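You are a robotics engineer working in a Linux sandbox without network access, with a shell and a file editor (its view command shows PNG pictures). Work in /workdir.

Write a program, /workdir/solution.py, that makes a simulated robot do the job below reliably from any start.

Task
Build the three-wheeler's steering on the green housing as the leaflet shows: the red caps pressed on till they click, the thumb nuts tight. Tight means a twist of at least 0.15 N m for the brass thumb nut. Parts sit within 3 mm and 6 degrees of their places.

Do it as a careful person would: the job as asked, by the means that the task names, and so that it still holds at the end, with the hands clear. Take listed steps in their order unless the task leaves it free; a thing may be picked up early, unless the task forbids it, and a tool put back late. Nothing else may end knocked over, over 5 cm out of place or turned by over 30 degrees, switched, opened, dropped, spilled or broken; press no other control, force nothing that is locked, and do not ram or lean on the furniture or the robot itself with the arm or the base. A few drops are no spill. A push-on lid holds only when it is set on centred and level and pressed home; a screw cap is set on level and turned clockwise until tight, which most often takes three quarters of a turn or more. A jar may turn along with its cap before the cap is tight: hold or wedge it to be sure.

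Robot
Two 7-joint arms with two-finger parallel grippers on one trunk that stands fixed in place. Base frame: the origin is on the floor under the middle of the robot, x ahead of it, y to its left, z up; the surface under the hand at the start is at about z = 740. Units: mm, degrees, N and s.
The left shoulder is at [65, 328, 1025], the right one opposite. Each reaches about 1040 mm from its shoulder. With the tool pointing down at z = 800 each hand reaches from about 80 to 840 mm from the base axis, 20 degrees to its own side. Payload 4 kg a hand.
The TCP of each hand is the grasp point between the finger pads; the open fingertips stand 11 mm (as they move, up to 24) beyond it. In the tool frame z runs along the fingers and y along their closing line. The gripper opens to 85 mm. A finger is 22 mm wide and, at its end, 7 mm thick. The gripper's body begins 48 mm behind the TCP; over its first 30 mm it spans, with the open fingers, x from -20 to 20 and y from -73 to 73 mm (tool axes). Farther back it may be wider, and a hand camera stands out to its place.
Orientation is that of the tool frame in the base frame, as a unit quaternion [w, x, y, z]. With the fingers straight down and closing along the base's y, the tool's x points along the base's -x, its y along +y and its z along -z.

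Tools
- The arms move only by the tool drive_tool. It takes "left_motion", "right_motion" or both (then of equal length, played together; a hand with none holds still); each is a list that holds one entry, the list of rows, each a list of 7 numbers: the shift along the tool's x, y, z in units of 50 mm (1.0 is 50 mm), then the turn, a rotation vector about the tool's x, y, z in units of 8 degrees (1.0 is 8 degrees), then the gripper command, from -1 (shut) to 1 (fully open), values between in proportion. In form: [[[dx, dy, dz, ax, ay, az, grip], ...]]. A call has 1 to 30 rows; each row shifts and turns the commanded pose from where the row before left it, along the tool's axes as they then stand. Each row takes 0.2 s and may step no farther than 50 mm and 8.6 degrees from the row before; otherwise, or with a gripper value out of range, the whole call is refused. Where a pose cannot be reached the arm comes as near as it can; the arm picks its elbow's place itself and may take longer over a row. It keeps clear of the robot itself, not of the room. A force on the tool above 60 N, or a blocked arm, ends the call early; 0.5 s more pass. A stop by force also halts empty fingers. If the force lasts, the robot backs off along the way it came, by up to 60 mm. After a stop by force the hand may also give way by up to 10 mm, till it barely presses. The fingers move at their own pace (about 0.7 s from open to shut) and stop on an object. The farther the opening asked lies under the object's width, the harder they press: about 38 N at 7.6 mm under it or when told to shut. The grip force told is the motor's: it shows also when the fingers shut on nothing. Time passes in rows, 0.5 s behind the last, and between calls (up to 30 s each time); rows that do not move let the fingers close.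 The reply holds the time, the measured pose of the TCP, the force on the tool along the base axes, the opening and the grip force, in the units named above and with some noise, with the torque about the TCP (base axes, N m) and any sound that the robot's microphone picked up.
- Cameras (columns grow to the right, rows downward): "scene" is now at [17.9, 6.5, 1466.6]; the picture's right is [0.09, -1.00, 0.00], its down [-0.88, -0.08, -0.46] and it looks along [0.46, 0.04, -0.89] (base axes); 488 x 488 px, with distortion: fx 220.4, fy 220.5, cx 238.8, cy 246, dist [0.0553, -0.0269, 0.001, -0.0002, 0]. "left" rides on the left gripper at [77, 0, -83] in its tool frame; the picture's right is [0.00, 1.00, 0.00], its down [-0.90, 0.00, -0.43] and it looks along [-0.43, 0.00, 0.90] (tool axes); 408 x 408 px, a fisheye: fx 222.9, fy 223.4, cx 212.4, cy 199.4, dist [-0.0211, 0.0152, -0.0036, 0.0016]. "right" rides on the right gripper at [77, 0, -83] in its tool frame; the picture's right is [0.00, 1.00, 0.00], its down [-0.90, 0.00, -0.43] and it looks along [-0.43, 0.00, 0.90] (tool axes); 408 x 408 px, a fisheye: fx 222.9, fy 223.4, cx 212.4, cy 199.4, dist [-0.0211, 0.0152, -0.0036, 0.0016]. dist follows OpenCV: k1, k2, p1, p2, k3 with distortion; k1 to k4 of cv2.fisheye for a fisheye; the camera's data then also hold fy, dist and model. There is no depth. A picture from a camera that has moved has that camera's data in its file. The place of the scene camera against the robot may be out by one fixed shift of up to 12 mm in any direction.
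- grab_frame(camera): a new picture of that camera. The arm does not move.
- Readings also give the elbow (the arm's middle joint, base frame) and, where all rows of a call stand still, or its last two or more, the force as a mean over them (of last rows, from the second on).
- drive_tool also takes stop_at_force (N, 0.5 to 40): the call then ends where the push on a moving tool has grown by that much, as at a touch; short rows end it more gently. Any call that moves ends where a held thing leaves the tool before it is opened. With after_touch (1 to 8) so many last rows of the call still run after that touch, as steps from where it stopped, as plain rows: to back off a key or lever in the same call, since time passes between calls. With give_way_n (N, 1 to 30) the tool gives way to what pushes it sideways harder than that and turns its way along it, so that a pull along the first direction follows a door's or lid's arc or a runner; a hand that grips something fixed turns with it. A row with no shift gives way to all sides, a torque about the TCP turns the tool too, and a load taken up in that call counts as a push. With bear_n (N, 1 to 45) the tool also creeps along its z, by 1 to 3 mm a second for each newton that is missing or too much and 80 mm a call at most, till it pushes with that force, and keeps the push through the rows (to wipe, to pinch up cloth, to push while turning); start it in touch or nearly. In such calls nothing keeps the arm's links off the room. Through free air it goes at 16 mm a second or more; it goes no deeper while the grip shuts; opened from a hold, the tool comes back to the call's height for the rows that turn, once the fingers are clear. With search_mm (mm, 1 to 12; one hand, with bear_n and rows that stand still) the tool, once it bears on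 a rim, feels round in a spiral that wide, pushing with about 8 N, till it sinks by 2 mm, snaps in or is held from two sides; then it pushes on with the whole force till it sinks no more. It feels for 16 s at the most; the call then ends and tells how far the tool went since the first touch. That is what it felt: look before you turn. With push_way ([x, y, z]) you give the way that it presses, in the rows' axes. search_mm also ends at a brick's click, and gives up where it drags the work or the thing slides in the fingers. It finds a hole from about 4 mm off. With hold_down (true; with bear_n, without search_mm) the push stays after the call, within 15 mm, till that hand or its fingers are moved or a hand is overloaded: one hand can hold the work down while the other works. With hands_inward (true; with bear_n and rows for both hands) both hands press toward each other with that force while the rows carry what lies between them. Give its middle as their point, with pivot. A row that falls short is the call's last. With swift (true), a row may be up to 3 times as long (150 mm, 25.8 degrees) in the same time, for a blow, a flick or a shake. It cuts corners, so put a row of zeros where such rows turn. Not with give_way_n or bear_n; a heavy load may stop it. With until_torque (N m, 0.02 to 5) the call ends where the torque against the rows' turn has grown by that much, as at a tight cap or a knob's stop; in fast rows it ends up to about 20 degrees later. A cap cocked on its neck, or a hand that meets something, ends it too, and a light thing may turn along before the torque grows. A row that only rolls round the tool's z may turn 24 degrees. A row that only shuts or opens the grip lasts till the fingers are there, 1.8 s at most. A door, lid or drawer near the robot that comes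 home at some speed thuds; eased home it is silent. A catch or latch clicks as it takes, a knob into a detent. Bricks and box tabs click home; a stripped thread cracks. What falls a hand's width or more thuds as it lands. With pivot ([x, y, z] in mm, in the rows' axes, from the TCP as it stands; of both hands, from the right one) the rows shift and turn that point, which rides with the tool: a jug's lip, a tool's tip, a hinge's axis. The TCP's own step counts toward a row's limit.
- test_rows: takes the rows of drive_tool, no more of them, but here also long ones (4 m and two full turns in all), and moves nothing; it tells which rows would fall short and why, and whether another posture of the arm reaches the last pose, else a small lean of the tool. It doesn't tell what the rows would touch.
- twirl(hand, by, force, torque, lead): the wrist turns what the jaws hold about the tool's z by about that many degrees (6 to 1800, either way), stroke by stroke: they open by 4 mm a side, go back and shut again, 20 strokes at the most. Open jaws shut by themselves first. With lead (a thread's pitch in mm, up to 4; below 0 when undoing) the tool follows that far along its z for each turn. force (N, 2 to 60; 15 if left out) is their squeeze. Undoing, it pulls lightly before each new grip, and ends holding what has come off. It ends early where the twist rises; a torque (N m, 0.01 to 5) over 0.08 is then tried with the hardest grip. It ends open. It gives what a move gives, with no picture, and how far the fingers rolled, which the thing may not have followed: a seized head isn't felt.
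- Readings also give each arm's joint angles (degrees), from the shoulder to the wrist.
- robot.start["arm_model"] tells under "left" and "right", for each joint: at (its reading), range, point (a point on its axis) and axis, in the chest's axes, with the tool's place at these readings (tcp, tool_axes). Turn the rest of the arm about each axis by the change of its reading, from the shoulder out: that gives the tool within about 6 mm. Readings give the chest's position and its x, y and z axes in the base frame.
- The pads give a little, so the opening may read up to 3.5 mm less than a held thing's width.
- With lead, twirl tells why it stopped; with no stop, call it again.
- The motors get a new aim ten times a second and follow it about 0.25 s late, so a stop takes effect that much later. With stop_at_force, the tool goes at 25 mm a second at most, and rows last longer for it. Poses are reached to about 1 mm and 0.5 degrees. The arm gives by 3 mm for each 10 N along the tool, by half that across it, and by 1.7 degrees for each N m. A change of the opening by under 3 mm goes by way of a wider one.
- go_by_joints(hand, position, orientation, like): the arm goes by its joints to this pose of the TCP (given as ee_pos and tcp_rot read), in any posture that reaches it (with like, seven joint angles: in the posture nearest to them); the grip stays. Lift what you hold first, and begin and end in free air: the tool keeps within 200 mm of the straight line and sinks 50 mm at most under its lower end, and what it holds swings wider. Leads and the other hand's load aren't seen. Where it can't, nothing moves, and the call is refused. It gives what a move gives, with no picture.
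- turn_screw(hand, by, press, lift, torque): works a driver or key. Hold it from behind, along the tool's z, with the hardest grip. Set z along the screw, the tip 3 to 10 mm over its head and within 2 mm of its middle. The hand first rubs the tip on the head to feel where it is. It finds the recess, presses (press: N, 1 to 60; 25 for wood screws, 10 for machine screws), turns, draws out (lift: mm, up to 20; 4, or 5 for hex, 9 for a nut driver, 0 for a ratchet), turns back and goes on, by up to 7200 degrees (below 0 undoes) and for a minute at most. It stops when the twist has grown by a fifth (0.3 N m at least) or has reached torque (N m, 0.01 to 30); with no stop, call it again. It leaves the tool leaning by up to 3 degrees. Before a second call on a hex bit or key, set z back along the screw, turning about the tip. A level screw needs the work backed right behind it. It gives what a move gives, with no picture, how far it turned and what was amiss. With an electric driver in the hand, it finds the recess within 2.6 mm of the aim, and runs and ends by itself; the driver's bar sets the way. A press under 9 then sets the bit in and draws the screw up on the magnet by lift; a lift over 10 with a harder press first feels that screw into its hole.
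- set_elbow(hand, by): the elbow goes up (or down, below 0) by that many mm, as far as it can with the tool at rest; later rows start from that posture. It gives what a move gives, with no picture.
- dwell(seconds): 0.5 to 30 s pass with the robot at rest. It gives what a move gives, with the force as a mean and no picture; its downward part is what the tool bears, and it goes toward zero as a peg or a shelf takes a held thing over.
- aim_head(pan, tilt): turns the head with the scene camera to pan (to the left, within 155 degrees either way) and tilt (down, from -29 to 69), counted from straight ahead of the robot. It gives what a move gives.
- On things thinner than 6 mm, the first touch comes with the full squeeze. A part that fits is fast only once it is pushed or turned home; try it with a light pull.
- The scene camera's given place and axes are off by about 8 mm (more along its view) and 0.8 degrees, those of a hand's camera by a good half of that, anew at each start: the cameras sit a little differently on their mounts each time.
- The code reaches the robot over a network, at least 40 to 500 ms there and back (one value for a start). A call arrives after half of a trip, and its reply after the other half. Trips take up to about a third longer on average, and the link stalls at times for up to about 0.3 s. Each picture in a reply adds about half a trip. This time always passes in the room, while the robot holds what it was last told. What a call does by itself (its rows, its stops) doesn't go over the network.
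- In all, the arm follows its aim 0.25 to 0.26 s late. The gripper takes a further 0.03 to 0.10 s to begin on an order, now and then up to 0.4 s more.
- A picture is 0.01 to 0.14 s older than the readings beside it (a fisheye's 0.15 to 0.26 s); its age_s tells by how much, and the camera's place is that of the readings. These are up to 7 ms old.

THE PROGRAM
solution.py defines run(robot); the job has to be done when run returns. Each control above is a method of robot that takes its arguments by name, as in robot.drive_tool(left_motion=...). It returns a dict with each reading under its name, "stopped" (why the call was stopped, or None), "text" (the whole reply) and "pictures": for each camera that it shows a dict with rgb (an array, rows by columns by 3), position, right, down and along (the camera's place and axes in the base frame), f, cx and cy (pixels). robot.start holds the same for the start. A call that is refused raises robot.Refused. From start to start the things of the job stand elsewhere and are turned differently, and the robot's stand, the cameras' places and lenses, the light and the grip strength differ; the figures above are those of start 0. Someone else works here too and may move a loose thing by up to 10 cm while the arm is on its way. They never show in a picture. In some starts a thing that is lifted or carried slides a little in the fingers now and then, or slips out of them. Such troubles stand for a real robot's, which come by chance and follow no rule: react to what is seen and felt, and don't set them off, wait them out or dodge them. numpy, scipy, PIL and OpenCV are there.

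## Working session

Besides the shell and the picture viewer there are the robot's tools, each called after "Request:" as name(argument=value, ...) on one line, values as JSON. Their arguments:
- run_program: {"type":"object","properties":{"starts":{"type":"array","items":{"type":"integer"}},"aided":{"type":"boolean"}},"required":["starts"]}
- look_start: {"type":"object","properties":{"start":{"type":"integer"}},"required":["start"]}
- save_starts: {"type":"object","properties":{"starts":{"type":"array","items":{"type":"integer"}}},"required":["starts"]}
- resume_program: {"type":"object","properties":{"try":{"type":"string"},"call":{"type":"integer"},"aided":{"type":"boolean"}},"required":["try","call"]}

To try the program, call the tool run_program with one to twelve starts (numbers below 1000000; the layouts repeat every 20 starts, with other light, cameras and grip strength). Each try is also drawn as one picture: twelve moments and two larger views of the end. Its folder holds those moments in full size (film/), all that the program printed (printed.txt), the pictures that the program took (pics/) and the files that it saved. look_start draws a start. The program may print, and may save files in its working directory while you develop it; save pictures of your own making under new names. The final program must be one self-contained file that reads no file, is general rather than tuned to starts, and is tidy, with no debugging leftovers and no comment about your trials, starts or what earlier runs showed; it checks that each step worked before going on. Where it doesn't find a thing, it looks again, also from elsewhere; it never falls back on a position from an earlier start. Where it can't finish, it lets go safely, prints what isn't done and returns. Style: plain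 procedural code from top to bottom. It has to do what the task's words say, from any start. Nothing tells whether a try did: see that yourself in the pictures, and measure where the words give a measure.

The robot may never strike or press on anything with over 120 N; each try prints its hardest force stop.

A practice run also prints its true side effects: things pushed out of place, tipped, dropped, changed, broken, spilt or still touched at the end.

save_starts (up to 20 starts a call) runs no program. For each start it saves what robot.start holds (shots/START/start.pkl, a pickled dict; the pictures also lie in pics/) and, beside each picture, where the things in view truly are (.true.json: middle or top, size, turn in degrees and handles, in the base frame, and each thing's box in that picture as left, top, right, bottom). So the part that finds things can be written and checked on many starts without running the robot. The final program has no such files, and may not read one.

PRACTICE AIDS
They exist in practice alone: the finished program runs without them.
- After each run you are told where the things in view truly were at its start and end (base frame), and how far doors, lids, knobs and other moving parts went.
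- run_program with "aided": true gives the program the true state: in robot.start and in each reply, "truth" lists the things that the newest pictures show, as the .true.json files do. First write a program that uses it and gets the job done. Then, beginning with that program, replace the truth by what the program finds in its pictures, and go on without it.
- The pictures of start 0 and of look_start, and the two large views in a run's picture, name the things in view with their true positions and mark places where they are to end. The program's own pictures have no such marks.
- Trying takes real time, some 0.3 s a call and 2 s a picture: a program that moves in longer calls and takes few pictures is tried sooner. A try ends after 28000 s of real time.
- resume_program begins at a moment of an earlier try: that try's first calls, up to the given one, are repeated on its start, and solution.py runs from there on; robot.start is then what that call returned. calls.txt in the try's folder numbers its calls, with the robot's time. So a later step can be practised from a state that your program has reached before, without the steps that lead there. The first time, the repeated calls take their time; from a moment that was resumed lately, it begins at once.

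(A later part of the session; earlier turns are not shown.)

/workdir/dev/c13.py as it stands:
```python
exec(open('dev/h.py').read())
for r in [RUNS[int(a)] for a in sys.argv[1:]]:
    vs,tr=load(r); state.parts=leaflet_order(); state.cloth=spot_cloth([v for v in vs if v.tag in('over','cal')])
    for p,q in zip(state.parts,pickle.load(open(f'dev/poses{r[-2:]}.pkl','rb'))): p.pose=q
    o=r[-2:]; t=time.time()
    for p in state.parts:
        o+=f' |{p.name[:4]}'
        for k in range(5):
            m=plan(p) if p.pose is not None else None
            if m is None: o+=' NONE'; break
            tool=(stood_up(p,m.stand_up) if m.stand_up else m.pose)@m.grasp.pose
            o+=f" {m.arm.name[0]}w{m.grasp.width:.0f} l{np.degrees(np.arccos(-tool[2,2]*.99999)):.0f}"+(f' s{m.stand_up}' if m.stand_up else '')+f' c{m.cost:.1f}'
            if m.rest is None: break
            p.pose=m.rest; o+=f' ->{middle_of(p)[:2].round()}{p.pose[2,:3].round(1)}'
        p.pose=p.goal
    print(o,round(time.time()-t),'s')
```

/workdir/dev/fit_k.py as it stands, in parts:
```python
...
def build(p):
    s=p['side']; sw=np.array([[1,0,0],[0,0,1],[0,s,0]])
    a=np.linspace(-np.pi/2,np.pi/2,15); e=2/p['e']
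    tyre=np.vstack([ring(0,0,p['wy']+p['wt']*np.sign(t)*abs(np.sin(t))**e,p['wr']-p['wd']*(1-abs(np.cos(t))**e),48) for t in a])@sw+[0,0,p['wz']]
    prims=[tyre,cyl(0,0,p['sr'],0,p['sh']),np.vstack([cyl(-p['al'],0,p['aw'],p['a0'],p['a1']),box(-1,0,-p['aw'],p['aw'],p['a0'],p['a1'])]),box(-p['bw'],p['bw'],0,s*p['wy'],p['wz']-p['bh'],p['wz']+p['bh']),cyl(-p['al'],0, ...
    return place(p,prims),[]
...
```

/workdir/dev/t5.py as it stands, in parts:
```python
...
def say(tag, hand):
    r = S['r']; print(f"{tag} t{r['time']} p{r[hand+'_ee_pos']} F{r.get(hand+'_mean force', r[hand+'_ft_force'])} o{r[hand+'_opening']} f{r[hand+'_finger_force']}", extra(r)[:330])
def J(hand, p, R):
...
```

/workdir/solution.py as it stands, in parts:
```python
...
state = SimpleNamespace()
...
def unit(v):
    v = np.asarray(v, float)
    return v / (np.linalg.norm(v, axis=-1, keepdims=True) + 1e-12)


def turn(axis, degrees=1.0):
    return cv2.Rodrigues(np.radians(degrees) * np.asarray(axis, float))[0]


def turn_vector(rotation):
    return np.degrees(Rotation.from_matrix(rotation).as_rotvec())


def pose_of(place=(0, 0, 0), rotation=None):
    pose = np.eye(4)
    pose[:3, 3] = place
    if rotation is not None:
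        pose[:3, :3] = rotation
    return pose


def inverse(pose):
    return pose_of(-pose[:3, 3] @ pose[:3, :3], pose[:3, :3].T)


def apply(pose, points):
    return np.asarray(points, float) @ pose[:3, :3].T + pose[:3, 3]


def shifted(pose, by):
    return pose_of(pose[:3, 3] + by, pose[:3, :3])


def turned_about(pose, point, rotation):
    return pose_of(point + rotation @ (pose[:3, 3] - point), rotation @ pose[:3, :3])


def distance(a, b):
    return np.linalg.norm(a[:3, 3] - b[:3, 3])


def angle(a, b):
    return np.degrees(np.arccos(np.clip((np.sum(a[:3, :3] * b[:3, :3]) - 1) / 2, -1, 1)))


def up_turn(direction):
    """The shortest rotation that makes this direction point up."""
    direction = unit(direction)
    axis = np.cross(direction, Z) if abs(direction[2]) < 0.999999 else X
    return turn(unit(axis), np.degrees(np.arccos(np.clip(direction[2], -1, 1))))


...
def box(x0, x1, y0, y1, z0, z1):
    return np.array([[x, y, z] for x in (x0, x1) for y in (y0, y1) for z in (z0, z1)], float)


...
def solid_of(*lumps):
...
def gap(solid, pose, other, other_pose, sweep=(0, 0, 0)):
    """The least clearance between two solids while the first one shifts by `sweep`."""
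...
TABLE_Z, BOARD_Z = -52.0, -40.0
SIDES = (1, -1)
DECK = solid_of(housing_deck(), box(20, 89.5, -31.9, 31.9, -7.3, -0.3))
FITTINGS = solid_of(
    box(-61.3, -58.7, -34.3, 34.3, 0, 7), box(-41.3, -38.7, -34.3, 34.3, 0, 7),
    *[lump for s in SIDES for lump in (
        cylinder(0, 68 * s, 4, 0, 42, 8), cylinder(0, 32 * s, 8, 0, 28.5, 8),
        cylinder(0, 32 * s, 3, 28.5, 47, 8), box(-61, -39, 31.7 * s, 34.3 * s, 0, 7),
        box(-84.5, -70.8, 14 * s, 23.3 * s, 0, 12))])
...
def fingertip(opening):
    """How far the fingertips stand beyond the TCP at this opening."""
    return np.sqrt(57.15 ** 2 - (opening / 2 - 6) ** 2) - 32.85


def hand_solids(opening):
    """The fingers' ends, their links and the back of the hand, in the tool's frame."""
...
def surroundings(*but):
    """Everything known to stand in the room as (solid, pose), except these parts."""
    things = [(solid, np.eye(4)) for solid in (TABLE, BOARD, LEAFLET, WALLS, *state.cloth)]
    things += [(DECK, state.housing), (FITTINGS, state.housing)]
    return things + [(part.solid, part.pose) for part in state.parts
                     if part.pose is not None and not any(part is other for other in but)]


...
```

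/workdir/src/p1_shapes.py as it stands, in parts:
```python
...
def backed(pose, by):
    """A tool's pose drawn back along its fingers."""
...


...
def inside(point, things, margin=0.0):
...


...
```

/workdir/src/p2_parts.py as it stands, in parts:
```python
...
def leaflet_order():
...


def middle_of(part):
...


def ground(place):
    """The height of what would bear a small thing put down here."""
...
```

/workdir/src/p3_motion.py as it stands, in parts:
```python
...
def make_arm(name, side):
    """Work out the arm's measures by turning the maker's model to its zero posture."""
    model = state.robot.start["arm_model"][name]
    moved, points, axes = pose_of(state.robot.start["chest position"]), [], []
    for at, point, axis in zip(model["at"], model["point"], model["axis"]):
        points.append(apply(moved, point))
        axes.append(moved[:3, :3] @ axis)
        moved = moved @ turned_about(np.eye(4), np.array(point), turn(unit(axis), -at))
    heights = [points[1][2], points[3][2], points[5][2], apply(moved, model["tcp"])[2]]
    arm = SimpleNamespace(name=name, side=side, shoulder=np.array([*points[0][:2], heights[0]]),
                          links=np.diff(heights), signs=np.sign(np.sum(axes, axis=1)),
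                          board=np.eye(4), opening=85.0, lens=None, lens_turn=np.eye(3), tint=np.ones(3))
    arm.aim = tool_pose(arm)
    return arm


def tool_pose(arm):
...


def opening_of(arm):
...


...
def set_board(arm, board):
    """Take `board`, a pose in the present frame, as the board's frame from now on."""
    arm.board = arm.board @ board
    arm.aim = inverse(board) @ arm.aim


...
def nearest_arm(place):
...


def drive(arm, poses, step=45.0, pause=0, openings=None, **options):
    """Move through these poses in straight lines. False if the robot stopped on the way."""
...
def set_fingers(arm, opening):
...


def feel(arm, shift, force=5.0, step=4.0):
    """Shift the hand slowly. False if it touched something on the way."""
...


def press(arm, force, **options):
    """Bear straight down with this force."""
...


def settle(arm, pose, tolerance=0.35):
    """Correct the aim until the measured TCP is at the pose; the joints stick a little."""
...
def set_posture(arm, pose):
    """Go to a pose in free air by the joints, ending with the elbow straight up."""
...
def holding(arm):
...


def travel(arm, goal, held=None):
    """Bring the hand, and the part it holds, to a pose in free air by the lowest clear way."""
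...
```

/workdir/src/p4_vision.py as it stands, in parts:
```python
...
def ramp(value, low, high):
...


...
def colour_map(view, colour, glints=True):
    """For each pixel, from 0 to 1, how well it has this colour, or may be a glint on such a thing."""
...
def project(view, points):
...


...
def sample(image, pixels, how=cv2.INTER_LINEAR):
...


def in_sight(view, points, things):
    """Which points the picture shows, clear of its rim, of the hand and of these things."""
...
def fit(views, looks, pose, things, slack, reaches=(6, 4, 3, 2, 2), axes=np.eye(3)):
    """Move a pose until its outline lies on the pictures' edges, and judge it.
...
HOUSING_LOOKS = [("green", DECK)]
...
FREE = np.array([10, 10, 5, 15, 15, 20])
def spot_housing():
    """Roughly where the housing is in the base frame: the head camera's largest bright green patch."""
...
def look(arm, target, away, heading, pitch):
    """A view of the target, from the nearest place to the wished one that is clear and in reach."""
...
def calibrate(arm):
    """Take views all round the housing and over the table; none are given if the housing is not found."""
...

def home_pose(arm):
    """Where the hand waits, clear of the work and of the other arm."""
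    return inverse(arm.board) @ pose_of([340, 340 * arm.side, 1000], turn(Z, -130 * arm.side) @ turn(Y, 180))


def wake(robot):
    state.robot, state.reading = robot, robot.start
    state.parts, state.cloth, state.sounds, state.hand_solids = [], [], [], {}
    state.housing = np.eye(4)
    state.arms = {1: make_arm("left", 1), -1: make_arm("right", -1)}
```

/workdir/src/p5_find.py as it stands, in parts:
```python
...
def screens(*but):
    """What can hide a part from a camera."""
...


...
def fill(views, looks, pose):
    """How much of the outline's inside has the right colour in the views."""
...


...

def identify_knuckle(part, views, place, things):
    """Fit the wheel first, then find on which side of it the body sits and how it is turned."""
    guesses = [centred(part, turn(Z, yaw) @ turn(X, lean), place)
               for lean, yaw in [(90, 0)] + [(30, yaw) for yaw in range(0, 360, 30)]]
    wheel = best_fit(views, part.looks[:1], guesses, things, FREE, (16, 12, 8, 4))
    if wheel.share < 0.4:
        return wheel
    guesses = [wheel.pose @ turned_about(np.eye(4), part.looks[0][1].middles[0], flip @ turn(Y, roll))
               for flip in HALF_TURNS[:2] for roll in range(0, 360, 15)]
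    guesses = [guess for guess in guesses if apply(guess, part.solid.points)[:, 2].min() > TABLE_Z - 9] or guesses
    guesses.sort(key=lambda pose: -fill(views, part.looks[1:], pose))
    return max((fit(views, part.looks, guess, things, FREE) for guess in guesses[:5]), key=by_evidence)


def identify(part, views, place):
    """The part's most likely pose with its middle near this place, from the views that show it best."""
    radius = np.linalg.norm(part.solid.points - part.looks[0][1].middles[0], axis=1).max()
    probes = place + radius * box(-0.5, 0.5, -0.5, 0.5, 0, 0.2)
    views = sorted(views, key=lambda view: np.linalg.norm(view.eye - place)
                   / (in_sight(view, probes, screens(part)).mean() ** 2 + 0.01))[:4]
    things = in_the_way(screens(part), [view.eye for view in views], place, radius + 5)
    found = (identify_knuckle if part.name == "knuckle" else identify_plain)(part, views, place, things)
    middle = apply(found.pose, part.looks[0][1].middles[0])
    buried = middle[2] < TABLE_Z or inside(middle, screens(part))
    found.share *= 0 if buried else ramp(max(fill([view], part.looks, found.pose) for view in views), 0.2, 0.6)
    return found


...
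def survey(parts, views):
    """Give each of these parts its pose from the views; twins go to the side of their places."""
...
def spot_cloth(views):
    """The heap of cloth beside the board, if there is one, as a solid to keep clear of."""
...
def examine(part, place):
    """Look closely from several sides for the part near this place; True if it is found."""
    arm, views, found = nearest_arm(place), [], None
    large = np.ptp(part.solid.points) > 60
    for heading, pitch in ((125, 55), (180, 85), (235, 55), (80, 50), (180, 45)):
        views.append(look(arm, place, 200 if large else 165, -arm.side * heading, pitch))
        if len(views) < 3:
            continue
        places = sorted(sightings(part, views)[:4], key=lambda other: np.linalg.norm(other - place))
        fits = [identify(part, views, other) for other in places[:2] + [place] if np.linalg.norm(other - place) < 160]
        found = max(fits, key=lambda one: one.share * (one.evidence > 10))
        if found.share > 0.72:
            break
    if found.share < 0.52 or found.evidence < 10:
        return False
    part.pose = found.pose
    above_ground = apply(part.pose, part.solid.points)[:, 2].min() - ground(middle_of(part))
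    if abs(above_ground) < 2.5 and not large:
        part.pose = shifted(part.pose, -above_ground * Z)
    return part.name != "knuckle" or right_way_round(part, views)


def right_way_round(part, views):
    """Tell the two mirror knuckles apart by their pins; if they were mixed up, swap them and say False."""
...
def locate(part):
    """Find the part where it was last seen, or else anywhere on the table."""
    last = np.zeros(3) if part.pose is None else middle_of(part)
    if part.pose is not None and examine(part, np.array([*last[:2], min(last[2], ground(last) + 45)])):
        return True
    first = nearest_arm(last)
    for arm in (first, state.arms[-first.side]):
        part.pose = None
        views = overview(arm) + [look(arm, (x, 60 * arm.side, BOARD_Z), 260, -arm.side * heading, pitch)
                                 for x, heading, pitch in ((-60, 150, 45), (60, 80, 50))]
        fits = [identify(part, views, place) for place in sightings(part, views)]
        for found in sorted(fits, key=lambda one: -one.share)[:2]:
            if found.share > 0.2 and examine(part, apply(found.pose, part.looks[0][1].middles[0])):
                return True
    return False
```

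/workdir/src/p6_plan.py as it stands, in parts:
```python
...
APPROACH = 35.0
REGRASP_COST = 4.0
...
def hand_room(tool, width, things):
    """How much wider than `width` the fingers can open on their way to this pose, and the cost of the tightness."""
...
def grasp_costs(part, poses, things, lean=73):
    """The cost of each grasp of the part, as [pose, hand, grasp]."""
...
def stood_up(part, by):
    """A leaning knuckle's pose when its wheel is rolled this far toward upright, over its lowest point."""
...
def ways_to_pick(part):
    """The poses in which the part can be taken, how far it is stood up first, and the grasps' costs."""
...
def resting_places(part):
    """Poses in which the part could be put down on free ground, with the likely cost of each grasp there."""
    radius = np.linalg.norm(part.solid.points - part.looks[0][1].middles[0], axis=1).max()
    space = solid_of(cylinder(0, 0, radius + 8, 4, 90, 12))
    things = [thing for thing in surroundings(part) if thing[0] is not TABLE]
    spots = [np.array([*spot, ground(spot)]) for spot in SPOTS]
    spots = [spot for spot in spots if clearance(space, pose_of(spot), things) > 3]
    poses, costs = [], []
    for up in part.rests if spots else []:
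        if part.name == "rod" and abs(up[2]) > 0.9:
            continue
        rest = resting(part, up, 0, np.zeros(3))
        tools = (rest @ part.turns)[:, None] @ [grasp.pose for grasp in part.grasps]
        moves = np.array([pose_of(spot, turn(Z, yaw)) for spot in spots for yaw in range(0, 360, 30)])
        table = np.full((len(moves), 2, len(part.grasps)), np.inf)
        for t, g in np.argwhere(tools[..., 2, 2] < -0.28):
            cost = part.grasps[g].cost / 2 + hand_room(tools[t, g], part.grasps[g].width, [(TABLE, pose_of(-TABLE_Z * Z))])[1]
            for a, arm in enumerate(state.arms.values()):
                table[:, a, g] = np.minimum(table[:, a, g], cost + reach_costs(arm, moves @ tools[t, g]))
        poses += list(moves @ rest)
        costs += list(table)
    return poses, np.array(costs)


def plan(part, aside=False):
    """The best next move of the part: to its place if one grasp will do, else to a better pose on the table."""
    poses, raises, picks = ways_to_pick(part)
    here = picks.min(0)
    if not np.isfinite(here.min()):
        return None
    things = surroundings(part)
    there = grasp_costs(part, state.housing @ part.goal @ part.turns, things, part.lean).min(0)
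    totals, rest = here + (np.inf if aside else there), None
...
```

```bash
cd /workdir && python3 - <<'EOF'
f='src/p5_find.py'; s=open(f).read()
s=s.replace("""    guesses.sort(key=lambda pose: -fill(views, part.looks[1:], pose))
    return max((fit(views, part.looks, guess, things, FREE) for guess in guesses[:5]), key=by_evidence)
""","""    guesses.sort(key=lambda pose: -body_match(part, views, pose, things))
    return max((fit(views, part.looks, guess, things, FREE) for guess in guesses[:5]), key=by_evidence)
""")
s=s.replace('''def identify_knuckle(part, views, place, things):
''','''def rolled(part, pose, degrees):
    """A knuckle's pose turned about its wheel's axle."""
    return pose @ turned_about(np.eye(4), part.looks[0][1].middles[0], turn(Y, degrees))


def body_match(part, views, pose, things):
    """How many more of the visible spots on a knuckle's body are black than are not."""
    spots = apply(pose, [[x, 0, 10.3] for x in range(-52, 0, 6)] + [[0, 0, z] for z in (4, 12, 20)])
    things = things + [(part.looks[0][1], pose)]
    return sum((sample(colour_map(view, "black"), project(view, spots)[None])[0] - 0.6) @ in_sight(view, spots, things)
               for view in views)


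def identify_knuckle(part, views, place, things):
''')
s=s.replace("""    guesses = [wheel.pose @ turned_about(np.eye(4), part.looks[0][1].middles[0], flip @ turn(Y, roll))
""","""    guesses = [rolled(part, wheel.pose @ turned_about(np.eye(4), part.looks[0][1].middles[0], flip), roll)
""")
s=s.replace("""    buried = middle[2] < TABLE_Z or inside(middle, screens(part))
    found.share *= 0 if buried else ramp(max(fill([view], part.looks, found.pose) for view in views), 0.2, 0.6)
""","""    if middle[2] < TABLE_Z or inside(middle, screens(part)):
        found.share = 0
    elif part.name != "knuckle":
        found.share *= ramp(max(fill([view], part.looks, found.pose) for view in views), 0.2, 0.6)
""")
s=s.replace('''    if found.share < 0.52 or found.evidence < 10:
        return False
    part.pose = found.pose
    above_ground = apply(part.pose, part.solid.points)[:, 2].min() - ground(middle_of(part))
    if abs(above_ground) < 2.5 and not large:
        part.pose = shifted(part.pose, -above_ground * Z)
    return part.name != "knuckle" or right_way_round(part, views)
''','''    if found.share < 0.52 or found.evidence < 10:
        return False
    part.pose = found.pose
    above_ground = apply(part.pose, part.solid.points)[:, 2].min() - ground(middle_of(part))
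    if abs(above_ground) < 2.5 and not large:
        part.pose = shifted(part.pose, -above_ground * Z)
    return part.name != "knuckle" or right_way_round(part, views)
''')
s=s.replace('''    for heading, pitch in ((125, 55), (180, 85), (235, 55), (80, 50), (180, 45)):
        views.append(look(arm, place, 200 if large else 165, -arm.side * heading, pitch))
''','''    sides = [(-arm.side * heading, pitch) for heading, pitch in ((125, 55), (180, 85), (235, 55), (80, 50), (180, 45))]
    if part.name == "knuckle":
        x, y, _ = middle_of(part) - apply(part.pose, 12 * Z)
        sides[:3] = [(np.degrees(np.arctan2(y, x)) + aside, 42) for aside in (-70, 0, 70)]
    for heading, pitch in sides:
        views.append(look(arm, place, 200 if large else 165, heading, pitch))
''')
s=s.replace('''            if found.share > 0.2 and examine(part, apply(found.pose, part.looks[0][1].middles[0])):
                return True
    return False
''','''            part.pose = found.pose
            if found.share > 0.2 and examine(part, middle_of(part)):
                return True
    part.pose = None
    return False
''')
open(f,'w').write(s)

f='src/p6_plan.py'; s=open(f).read()
i=s.index('def plan(part')
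s=s[:i]+'''def route(part, here, aside):
    """The best hand and grasp, given their costs here, and where to take the part with them.

    That is its place on the housing if one grasp will do, else a better pose on the table.
    """
    things = surroundings(part)
    at_goal = grasp_costs(part, state.housing @ part.goal @ part.turns, things, part.lean)
    there = at_goal.min(0)
    totals, rest, at_end = here + (np.inf if aside else there), None, at_goal
    if np.isfinite(here.min()) and totals.min() > here.min() + there.min() + REGRASP_COST:
        places, costs = resting_places(part)
        checked = {}
        while places:
            onward = there
            for _ in range(3):
                via = costs + (costs + onward).min((1, 2), keepdims=True) + REGRASP_COST
                onward = np.minimum(there, via.min(0))
            best = (here + via).min((1, 2)).argmin()
            if best in checked or len(checked) > 20:
                break
            checked[best] = grasp_costs(part, places[best] @ part.turns, things)
            costs[best] = checked[best].min(0) - 0.1
        for n in checked:
            if (here + via[n]).min() < totals.min():
                totals, rest, at_end = here + via[n], places[n], checked[n]
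    if not np.isfinite(totals.min()):
        return None
    a, g = np.unravel_index(totals.argmin(), totals.shape)
    return SimpleNamespace(arm=state.arms[SIDES[a]], grasp=part.grasps[g], choice=(a, g), cost=totals.min(),
                           rest=rest, turn=part.turns[at_end[:, a, g].argmin()])


def plan(part, aside=False):
    """The part's best next move from where it lies; None if no hand can get at it."""
    poses, raises, picks = ways_to_pick(part)
    move = route(part, picks.min(0), aside)
    if move:
        p = picks[(slice(None), *move.choice)].argmin()
        move.pose, move.stand_up = poses[p], raises[p]
    return move


def replan(part, move, aside):
    """The best move for a part that sits otherwise in the fingers than was planned."""
    part.grasps.append(SimpleNamespace(pose=inverse(part.hold), width=move.grasp.width, cost=0))
    here = np.full((2, len(part.grasps)), np.inf)
    here[SIDES.index(move.arm.side), -1] = 0
    move = route(part, here, aside)
    part.grasps.pop()
    return move


'''
open(f,'w').write(s)
EOF
cat > src/p7_handle.py <<'EOF'
# ---------------------------------------------------------------- picking and putting down

IN_HAND = np.array([1.5, 0.5, 0.4, 0.7, 4, 1])
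SLID = np.array([6, 0.5, 4, 1, 15, 2])


def carried(part, arm):
    """Bring the held part's pose up to date with the hand, and give it."""
    part.pose = tool_pose(arm) @ part.hold
    return part.pose


def standing_up(part, move):
    """The tool's poses and openings by which the closing fingers roll a leaning wheel up."""
    end, wheel = move.pose @ move.grasp.pose, part.looks[0][1]
    disc = np.vstack([wheel.middles[0] + (wheel.points - wheel.middles[0]) * [r, 1, r] for r in np.arange(0.2, 1.1, 0.1)])
    path, openings = [], []
    for share in np.linspace(0, 1, 4 + move.stand_up // 5):
        points = apply(inverse(end) @ stood_up(part, share * move.stand_up), disc)
        _, y, z = points[np.abs(points[:, 0]) < 12].T
        y = y[z < z.min() + 23]
        openings.append(float(min(np.ptp(y) + (7 if share else 14), 85)))
        path.append(end @ pose_of([0, (y.min() + y.max()) / 2, z.min() + 22 - fingertip(openings[-1])]))
    return path + [end], openings + openings[-1:]


def pick(part, move):
    """Close the fingers on the part; False if it is no longer there or is not gripped as planned."""
    arm, grasp = move.arm, move.grasp
    path = [move.pose @ grasp.pose]
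    openings = [grasp.width + hand_room(path[0], grasp.width, surroundings(part))[0]]
    if move.stand_up:
        path, openings = standing_up(part, move)
    arm.opening = openings[0]
    if not travel(arm, backed(path[0], APPROACH)):
        note("no travel")  #D
        return False
    found = fit([take_view(arm)], part.looks, part.pose, screens(part), [2, 2, 0, 0, 0, 2])
    change = found.pose[:3, 3] - part.pose[:3, 3]
    note("recheck", found.share, found.evidence, change)  #D
    if found.evidence < -3 or np.linalg.norm(change) > 4:
        return False
    path = [shifted(pose, change / 2) for pose in path]
    settle(arm, backed(path[0], APPROACH - 6), 0.8)
    feel(arm, (APPROACH - 6) * path[0][:3, 2])
    if distance(tool_pose(arm), path[0]) < 3:
        settle(arm, path[0])
        if move.stand_up:
            drive(arm, [shifted(pose, arm.aim[:3, 3] - path[0][:3, 3]) for pose in path[1:]], 6, openings=openings[1:])
        set_fingers(arm, 0)
    note("gripped", opening_of(arm), grasp.width, apply(inverse(path[-1]), tool_pose(arm)[:3, 3]))  #D
    if not holding(arm) or abs(opening_of(arm) - grasp.width) > 3.5:
        let_go(arm, openings[0])
        return False
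    part.hold = inverse(tool_pose(arm)) @ shifted(move.pose, change / 2)
    part.hold[1, 3] = inverse(grasp.pose)[1, 3]
    return True


def let_go(arm, opening):
    set_fingers(arm, opening)
    feel(arm, -APPROACH * arm.aim[:3, 2], 15, 5)


def lift(part, arm):
    """Raise the gripped part clear of where it lay, first drawing it out from under any overhang."""
    pose, things = carried(part, arm), surroundings(part)
    starts = [45 * (gap(part.solid, pose, *thing) < 1) for thing in things]
    ways = [np.zeros(3)] + [turn(Z, a) @ X * far for far in (10, 20, 35, 55) for a in range(180, 540, 30)]
    load = [(part.solid, shifted(pose, 3 * Z))] + [(solid, shifted(arm.aim, 3 * Z)) for solid in hand_solids(opening_of(arm))]
    for way in ways:
        if (all(gap(part.solid, shifted(pose, way + z * Z), *thing, 130 * Z) > 0.9 for z, thing in zip(starts, things))
                and all(gap(*one, *thing, way) > min(gap(*one, *thing), 1) - 0.5 for one in load for thing in things)):
            if way.any():
                note("draw out", way)  #D
                feel(arm, 3 * Z, 12)
                feel(arm, way, 12)
            break
    on_pin = gap(part.solid, pose, FITTINGS, state.housing) < 0
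    feel(arm, (max(part.entry + 4, 25) if on_pin else 25) * Z, 15, 5)
    return holding(arm)


def measure_hold(part, view):
    """Fit the part's pose in the fingers, where it may have slid or turned."""
    expected, things, axes = view.tool @ part.hold, screens(part), view.tool[:3, :3]
    found = fit([view], part.looks, expected, things, IN_HAND * (3 if part.name == "knuckle" else 1), (4, 3, 2, 2), axes)
    guesses = [expected]
    if part.name == "knuckle":
        guesses += sorted((rolled(part, found.pose, roll) for roll in range(0, 360, 10)),
                          key=lambda pose: -body_match(part, [view], pose, things))[:4]
    slid = max((fit([view], part.looks, guess, things, SLID, (12, 8, 6, 4, 3, 2, 2), axes) for guess in guesses), key=by_evidence)
    note("hold", found.share, found.evidence, delta(view.tool, expected, found.pose), "slid", slid.share, slid.evidence, delta(view.tool, expected, slid.pose))  #D
    if slid.share > found.share + 0.1 and slid.evidence > found.evidence + 3:
        found = slid
    if found.share > 0.4:
        part.hold = inverse(view.tool) @ found.pose
    part.pose = view.tool @ part.hold
    mark(view, part)  #D
    return found


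def put_down(part, arm, pose):
    """Lower the held part onto the ground in this pose and let go of it."""
    tool = pose @ inverse(part.hold)
    if travel(arm, shifted(tool, 25 * Z), part):
        settle(arm, shifted(tool, 8 * Z), 1)
    feel(arm, (pose[2, 3] - carried(part, arm)[2, 3] - 6) * Z, 3, 2)
    note("put down", delta(np.eye(4), pose, carried(part, arm)))  #D
    carried(part, arm)
    let_go(arm, opening_of(arm) + max(hand_room(tool, opening_of(arm), surroundings(part))[0], 5))


# ---------------------------------------------------------------- fitting parts

def track_housing(views):
    """The housing has some play in its cradle: measure it anew, and move what is fitted along."""
    things = [(solid, pose) for solid, pose in screens() if solid is not DECK]
    found = fit(views, HOUSING_LOOKS, state.housing, things, [2, 2, 0, 0, 0, 1.5])
    note("housing", found.share, found.evidence, delta(np.eye(4), np.eye(4), found.pose))  #D
    if found.share > 0.45:
        for part in state.parts:
            if part.fitted:
                part.pose = found.pose @ inverse(state.housing) @ part.pose
        state.housing = found.pose


def track_pins(views):
    """Measure the fitted knuckles, which swing freely, and give the tips of their pins."""
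    tips = []
    for part in state.parts:
        if part.name == "knuckle":
            found = fit(views, part.looks, part.pose, screens(part), [6, 1.5, 0.3, 1, 0.7, 8], (8, 6, 4, 3, 2, 2))
            part.pose = found.pose if found.share > 0.45 else part.pose
            pin = fit(views, part.looks[:0:-1], part.pose, screens(part), [0.7, 0.7, 0, 0, 0, 1], (2, 2))
            tips.append(apply(pin.pose, [-50, 0, 29]))
            note("pin", found.share, apply(inverse(state.housing) @ part.pose, [-50, 0, 29]), pin.share, pin.evidence, apply(inverse(state.housing), tips[-1]))  #D
    return tips


def aim_for(part, arm):
    """Measure the held part and its place in one picture, and give the pose it has to reach."""
    carried(part, arm)
    view = take_view(arm)
    track_housing([view])
    measure_hold(part, view)
    goal = state.housing @ part.goal
    if part.name in ("rod", "cap"):
        state.pins = track_pins([view])
    if part.name == "cap":
        goal[:2, 3] = min(state.pins, key=lambda tip: abs(tip[1] - goal[1, 3]))[:2]
    return goal


def lower(part, arm, goal, start, force=4.0):
    """Line the part up `start` above the goal and lower it until it touches; gives the height left."""
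    settle(arm, shifted(goal, start * Z) @ inverse(part.hold))
    feel(arm, -(start + 3) * Z, force, 1.5)
    note("lowered", delta(np.eye(4), goal, carried(part, arm)), state.reading[arm.name + "_ft_force"], state.reading["stopped"] is not None)  #D
    return carried(part, arm)[2, 3] - goal[2, 3]


def thread_rod(part, arm, goal):
    """Hook one eye over its pin, draw that knuckle along till the other eye meets its pin, and level the rod."""
    offsets = [apply(inverse(goal), tip)[1] - 68 * side for tip, side in zip(state.pins, SIDES)]
    first = int(abs(offsets[1]) > abs(offsets[0]))
    side = SIDES[first]
    along = unit((state.pins[0] - state.pins[1]) * [1, 1, 0])
    level = np.array([np.cross(along, Z), along, Z]).T
    tilted = level @ turn(X, -4 * side)
    hooked = pose_of([*state.pins[first][:2], goal[2, 3] + part.entry - 2], tilted) @ pose_of(-68 * side * Y)
    if lower(part, arm, hooked, 5, 2.5) > 0.3:
        return False
    middle = state.pins[1 - first] + 68 * side * along
    settle(arm, pose_of([*middle[:2], goal[2, 3] + part.entry], tilted) @ inverse(part.hold))
    tool = pose_of([*middle[:2], goal[2, 3] + part.entry - 3], level) @ inverse(part.hold)
    drive(arm, [arm.aim @ inverse(tool_pose(arm)) @ tool], 0.6, stop_at_force=2.5)
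    note("levelled", delta(np.eye(4), goal, carried(part, arm)), state.reading[arm.name + "_ft_force"], state.reading[arm.name + "_wrist_torque"], state.reading["stopped"] is not None)  #D
    return carried(part, arm)[2, 3] < goal[2, 3] + part.entry - 1


def seat(part, arm, goal):
    """Lower the held part into its place, feeling round for it where it catches; True if it went home."""
    home = 8.0 if part.name == "nut" else 1.8
    if part.name == "rod":
        if not thread_rod(part, arm, goal):
            return False
        return lower(part, arm, goal, part.entry - 1.7) < home
    height = lower(part, arm, goal, part.entry + 2.5)
    if home < height < part.entry - 3:
        press(arm, 18 if part.name == "cap" else 8)
    if carried(part, arm)[2, 3] - goal[2, 3] > home:
        press(arm, 15 if part.name == "cap" else 10, search_mm=3)
        note("searched", delta(np.eye(4), goal, carried(part, arm)), state.reading["stopped"])  #D
    off = carried(part, arm)[:3, 3] - goal[:3, 3]
    return holding(arm) and off[2] < home and np.hypot(*off[:2]) < (1.7 if part.name == "block" else 3.5)


def click_home(arm):
    """Press the cap until it is heard to click."""
    for force in (12, 22, 35):
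        if not any("snap" in sound or "click" in sound for sound in state.sounds):
            press(arm, force)
    note("sounds", state.sounds)  #D
    return any("snap" in sound or "click" in sound for sound in state.sounds)


def tighten(part, arm):
    """Twirl the nut down its stud, gripped anew on the stud's axis, until it takes the full twist."""
    stud = (state.housing @ part.goal)[:3, 3]
    for _ in range(6):
        set_fingers(arm, 34)
        settle(arm, pose_of([*stud[:2], tool_pose(arm)[2, 3]], up_turn(-arm.aim[:3, 2]) @ arm.aim[:3, :3]), 0.5)
        set_fingers(arm, 0)
        if abs(opening_of(arm) - 24) > 3:
            return False
        press(arm, 6)
        state.reading = state.robot.twirl(hand=arm.name, by=1080, force=20, torque=0.25, lead=1.0)
        arm.aim, arm.opening = tool_pose(arm), opening_of(arm)
        height = carried(part, arm)[2, 3] - stud[2]
        note("twirled", height, tool_pose(arm)[:2, 3] - stud[:2], state.reading["text"].splitlines()[-3:])  #D
        if "rose to the torque" in (state.reading["stopped"] or ""):
            return True
    return False


def insert(part, arm):
    """Bring the held part to its place, fix it there and let go; False if it would not go in."""
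    above = shifted(state.housing @ part.goal, (part.entry + 14) * Z)
    state.sounds.clear()
    done = False
    if travel(arm, above @ inverse(part.hold), part):
        for attempt in range(5):
            goal = shifted(aim_for(part, arm), turn(Z, 90 * attempt) @ X * 0.7 * (attempt > 0))
            done = seat(part, arm, goal) and (part.name != "cap" or click_home(arm))
            if done or not holding(arm):
                break
            feel(arm, (above[2, 3] - carried(part, arm)[2, 3]) * Z, 20)
    if not done:
        return False
    done = part.name != "nut" or tighten(part, arm)
    width = opening_of(arm)
    let_go(arm, width + max(hand_room(shifted(arm.aim, Z), width, surroundings(part))[0], 4.5))
    part.pose = goal
    return done


def sits_right(part):
    """Look at the part's place from several sides and tell whether the part sits there."""
    goal = state.housing @ part.goal
    arm = max(state.arms.values(), key=lambda one: distance(one.aim, one.home))
    views = [look(arm, goal[:3, 3], 175, -arm.side * heading, pitch) for heading, pitch in ((50, 60), (110, 80), (250, 70))]
    track_housing(views)
    goal = state.housing @ part.goal
    found = fit(views, part.looks, goal, screens(part), [2, 2, 1.5, 3, 3, 6])
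    part.pose = found.pose
    tilt = np.degrees(np.arccos(min(part.pose[2, 2], 1)))
    note("sits", found.share, found.evidence, delta(np.eye(4), goal, part.pose))  #D
    [mark(view, part) for view in views]  #D
    return found.share > 0.45 and distance(part.pose, goal) < 2.5 and tilt < 5 and angle(part.pose, goal) < 12


EOF
cat > src/p8_job.py <<'EOF'
# ---------------------------------------------------------------- the job

def carry_out(part, move, aside=False):
    """Pick the part and take it where the move leads; True if it was fitted."""
    arm, origin = move.arm, move.pose
    note("MOVE", arm.name, move.grasp.width, "cost", move.cost, "stand", move.stand_up, "tool", (move.pose @ move.grasp.pose)[:3, 2], "rest", None if move.rest is None else (move.rest[:3, 3], move.rest[2, :3]))  #D
    if not pick(part, move):
        return False
    if lift(part, arm):
        measure_hold(part, take_view(arm))
        planned = inverse(move.grasp.pose)
        if distance(inverse(part.hold), move.grasp.pose) > 4 or angle(part.hold, planned) > 8:
            move = replan(part, move, aside)
            note("REPLAN", move and (move.cost, move.rest is None))  #D
        if move:
            part.hold, origin = part.hold @ inverse(move.turn), origin @ inverse(move.turn)
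            if move.rest is not None:
                put_down(part, arm, move.rest)
            elif insert(part, arm):
                return True
    if holding(arm):
        put_down(part, arm, origin)
    elif arm.opening == 0:
        note("LOST")  #D
        carried(part, arm)
        let_go(arm, 30)
    return False


def make_room(part):
    """Move the nearest loose part out of the way of one that no hand can get at."""
    loose = [other for other in state.parts if other is not part and other.pose is not None and not other.fitted]
    for other in sorted(loose, key=lambda other: gap(other.solid, other.pose, part.solid, part.pose))[:2]:
        if gap(other.solid, other.pose, part.solid, part.pose) < 80 and locate(other):
            move = plan(other, aside=True)
            if move:
                carry_out(other, move, aside=True)
                return


def install(part):
    """Fit one part, starting over from where it then lies whenever a step fails."""
    for _ in range(10):
        note("=====", part.name, part.goal[1, 3])  #D
        if not locate(part):
            note("NOT FOUND")  #D
            continue
        compare(part)  #D
        move = plan(part)
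        if not move:
            note("NO PLAN")  #D
            make_room(part)
        elif carry_out(part, move) and sits_right(part):
            compare(part)  #D
            return True
    return False


def take_stock():
    """Find the housing, calibrate both hand cameras on it and note where all parts lie."""
    for arm in state.arms.values():
        set_posture(arm, home_pose(arm))
    place = spot_housing()
    if place is None:
        return False
    state.cloth = [solid_of(box(-400, 400, -600, 600, TABLE_Z, 55))]
    views = []
    for arm in state.arms.values():
        set_board(arm, pose_of(place))
    for arm in state.arms.values():
        own = calibrate(arm) or calibrate(arm)
        note("board", arm.board[:3, 3], turn_vector(arm.board[:3, :3]), arm.lens, turn_vector(arm.lens_turn), arm.tint)  #D
        if not own:
            return False
        views += own
    state.cloth = spot_cloth(views)
    survey(state.parts, views)
    [compare(part) for part in state.parts]  #D
    return True


def run(robot):
    wake(robot)
    try:
        if take_stock():
            for part in state.parts:
                checkpoint(part)  #D
                part.fitted = install(part)
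                if not part.fitted:
                    break
            for arm in state.arms.values():
                travel(arm, arm.home)
        else:
            print("The green housing was not found.")
    except robot.Refused as refusal:
        print("The robot refused a move:", refusal)
    missing = [part.name for part in state.parts if not part.fitted]
    print("Not fitted: " + ", ".join(missing) if missing else "The steering is built.")
EOF
python3 - <<'EOF'
f='/workdir/src/p4_vision.py'; s=open(f).read()
i=s.index('def home_pose(arm):')
s=s[:i]+'''def wake(robot):
    state.robot, state.reading = robot, robot.start
    state.cloth, state.sounds, state.hand_solids = [], [], {}
    state.housing, state.parts = np.eye(4), leaflet_order()
    state.arms = {1: make_arm("left", 1), -1: make_arm("right", -1)}


'''
open(f,'w').write(s)
f='/workdir/src/p3_motion.py'; s=open(f).read()
s=s.replace("""    arm.aim = tool_pose(arm)
    return arm
""","""    arm.aim = tool_pose(arm)
    arm.home = pose_of([340, 340 * side, 1000], turn(Z, -130 * side) @ turn(Y, 180))
    return arm
""")
s=s.replace("    arm.aim = inverse(board) @ arm.aim\n","    arm.aim, arm.home = inverse(board) @ arm.aim, inverse(board) @ arm.home\n")
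open(f,'w').write(s)
EOF
cat > dev/log.py <<'EOF'


# ---- development logging (not part of the final program)
import pickle, time, os, copy
np.set_printoptions(suppress=True, precision=1, linewidth=200)
DEV = SimpleNamespace(f=open('log.txt', 'w', buffering=1), calls=0, truth=[], views=[], marks=[], pics=0)
def fmt(a):
    if isinstance(a, (float, np.floating)): return f'{a:.2f}'
    if isinstance(a, tuple): return '(' + ' '.join(map(fmt, a)) + ')'
    return str(a)
def note(*a): print(f"{state.reading['time']:7.1f} #{DEV.calls}", *map(fmt, a), file=DEV.f)
def delta(frame, a, b): return np.r_[(b[:3, 3] - a[:3, 3]) @ frame[:3, :3], turn_vector(b[:3, :3] @ a[:3, :3].T) @ frame[:3, :3]]
def compare(part):
    if part.pose is None: return note('  ?', part.name, 'MISSING')
    q = part.solid.points; c = apply(part.pose, (q.min(0) + q.max(0)) / 2); arm = nearest_arm(c)
    ts = [(apply(inverse(arm.board), t['centre']), t) for t in DEV.truth if part.name in t['name']]
    extra = ()
    if ts:
        tc, t = min(ts, key=lambda x: np.linalg.norm(x[0] - c)); extra = ('truth', tc, 'err', c - tc, 'tilt', t['tilt'], 'yaw', t['yaw'])
    note('  ?', part.name, c, 'tilt', round(np.degrees(np.arccos(np.clip(part.pose[2, 2], -1, 1)))), part.pose[2, :3], *extra)
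def mark(view, part):
    DEV.marks.append(dict(n=view.n, part=[p is part for p in state.parts].index(True), poses=[p.pose for p in state.parts], housing=state.housing))
def snapshot():
    return dict(arms=state.arms, cloth=state.cloth, housing=state.housing, parts=[(p.pose, p.fitted) for p in state.parts], calls=DEV.calls)
def dump():
    pickle.dump(dict(snapshot(), views=DEV.views, marks=DEV.marks), open('data.pkl', 'wb'))
def checkpoint(part):
    k = [p is part for p in state.parts].index(True); note('checkpoint', k)
    pickle.dump(snapshot(), open(f'cp{k}.pkl', 'wb')); dump()
class Spy:
    def __init__(self, robot): self.r = robot; self.start = robot.start; self.Refused = robot.Refused
    def __getattr__(self, name):
        def call(**kw):
            DEV.calls += 1
            r = getattr(self.r, name)(**kw)
            if name == 'grab_frame':
                DEV.pics += 1
                new = [t for t in r.get('truth', []) if 'tilt' in t]
                for n in {t['name'] for t in new}:
                    mine = [t for t in new if t['name'] == n]; old = [t for t in DEV.truth if t['name'] == n]
                    old = [o for o in old if all(np.linalg.norm(np.subtract(o['centre'], t['centre'])) > 10 for t in mine)]
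                    DEV.truth = [t for t in DEV.truth if t['name'] != n] + (mine + old)[:2]
                DEV.last = new
            else:
                heard = [l for l in r['text'].splitlines() if l.startswith('heard')]
                if heard or (r['stopped'] and 'as much as was asked' not in r['stopped']): note('   !', name, heard, (r['stopped'] or '')[:200])
            return r
        return call
_take_view = take_view
def take_view(arm):
    v = _take_view(arm); v.n = len(DEV.views)
    DEV.views.append(dict(side=arm.side, call=DEV.calls, pic=DEV.pics, truth=DEV.last, poses=[p.pose for p in state.parts], housing=state.housing, **{k: getattr(v, k) for k in ('axes', 'raw_tool', 'opening', 'focal', 'centre', 'dist')}))
    return v
_examine = examine
def examine(part, place):
    ok = _examine(part, place); note('examined', part.name, place, ok); return ok
_run = run
def run(robot):
    try: _run(Spy(robot))
    finally: dump(); note('END cpu', time.process_time())
EOF
cat > build.sh <<'EOF'
#!/bin/bash
# build.sh        -> development build with logging; build.sh final -> clean program
cd /workdir
if [ "$1" = final ]; then cat src/p*.py | grep -v '#D$' > solution.py; else cat src/p*.py dev/log.py $2 > solution.py; fi
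python3 -m py_compile solution.py && wc -l solution.py; rm -rf __pycache__
EOF
chmod +x build.sh; ./build.sh; cat >> dev/h.py <<'EOF'
def note(*a): pass
def mark(*a): pass
def delta(frame, a, b): return np.r_[(b[:3, 3] - a[:3, 3]) @ frame[:3, :3], turn_vector(b[:3, :3] @ a[:3, :3].T) @ frame[:3, :3]]
EOF
export OMP_NUM_THREADS=1 OPENBLAS_NUM_THREADS=1; (python3 dev/c6.py 2 0 && python3 dev/c13.py 2 0) & (python3 dev/c6.py 4 8 && python3 dev/c13.py 4 8); wait; ls runs/011_start20/pics | head -5; head -5 runs/011_start20/calls.txt
```

```text
1649 solution.py
31 3 
      reflector MISSING
25 4 
     
20 4 
     
36 4 
      block e0.9 t0/90 nut e7.9 t156/0
31 |refl NONE |bloc lw16 l0 c2.5 |bloc rw16 l0 c2.5 |bush lw20 l0 c0.4 |bush lw20 l0 c0.4 |knuc lw24 l28 s12 c1.4 |knuc rw24 l39 c0.8 |rod lw28 l0 c0.5 |cap lw15 l0 c0.0 |cap rw15 l0 c0.0 |plat rw32 l15 c0.7 |nut lw24 l0 c0.0 |nut rw24 l0 c0.0 7 s
36 |refl rw40 l45 c11.7 ->[-175.  200.][0. 0. 1.] rw40 l0 c0.0 |bloc rw26 l0 c0.2 |bloc lw16 l0 c3.8 |bush lw20 l0 c0.4 |bush lw20 l0 c0.4 |knuc lw24 l37 c0.8 |knuc lw24 l35 c0.6 |rod lw28 l15 c0.6 |cap lw15 l0 c0.0 |cap rw15 l0 c0.0 |plat rw32 l15 c0.7 |nut lw24 l0 c0.0 |nut NONE 8 s
25 |refl lw7 l0 c1.4 |bloc lw26 l0 c0.2 |bloc lw16 l0 c2.5 |bush lw20 l0 c0.4 |bush lw20 l0 c0.4 |knuc lw24 l13 s24 c1.8 |knuc NONE |rod lw10 l0 c0.1 |cap lw15 l0 c0.0 |cap rw15 l0 c0.0 |plat rw32 l0 c0.7 |nut lw24 l0 c0.0 |nut rw24 l0 c0.0 8 s
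20 |refl lw7 l0 c0.8 |bloc lw26 l30 c7.1 |bloc rw16 l15 c2.9 |bush lw20 l0 c0.4 |bush lw20 l0 c0.4 |knuc lw24 l35 c14.1 ->[-215. -300.][-0.6  0.6 -0.6] rw24 l45 c8.0 ->[-215. -200.][-0.6  0.6  0.6] lw24 l45 c1.1 |knuc rw24 l50 c7.6 ->[-215. -400.][-0.6 -0.6  0.6] lw24 l45 c1.1 |rod lw28 l15 c1.7 |cap lw15 l0 c0.0 |cap lw15 l0 c0.0 |plat lw32 l45 c4.7 |nut lw24 l0 c0.0 |nut lw24 l0 c1.1 9 s
000_left.json
000_left.png
000_right.json
000_right.png
000_scene.json
1 10.3 s go_by_joints
2 20.9 s go_by_joints
3 22.5 s aim_head
4 22.9 s grab_frame
5 23.5 s grab_frame
```

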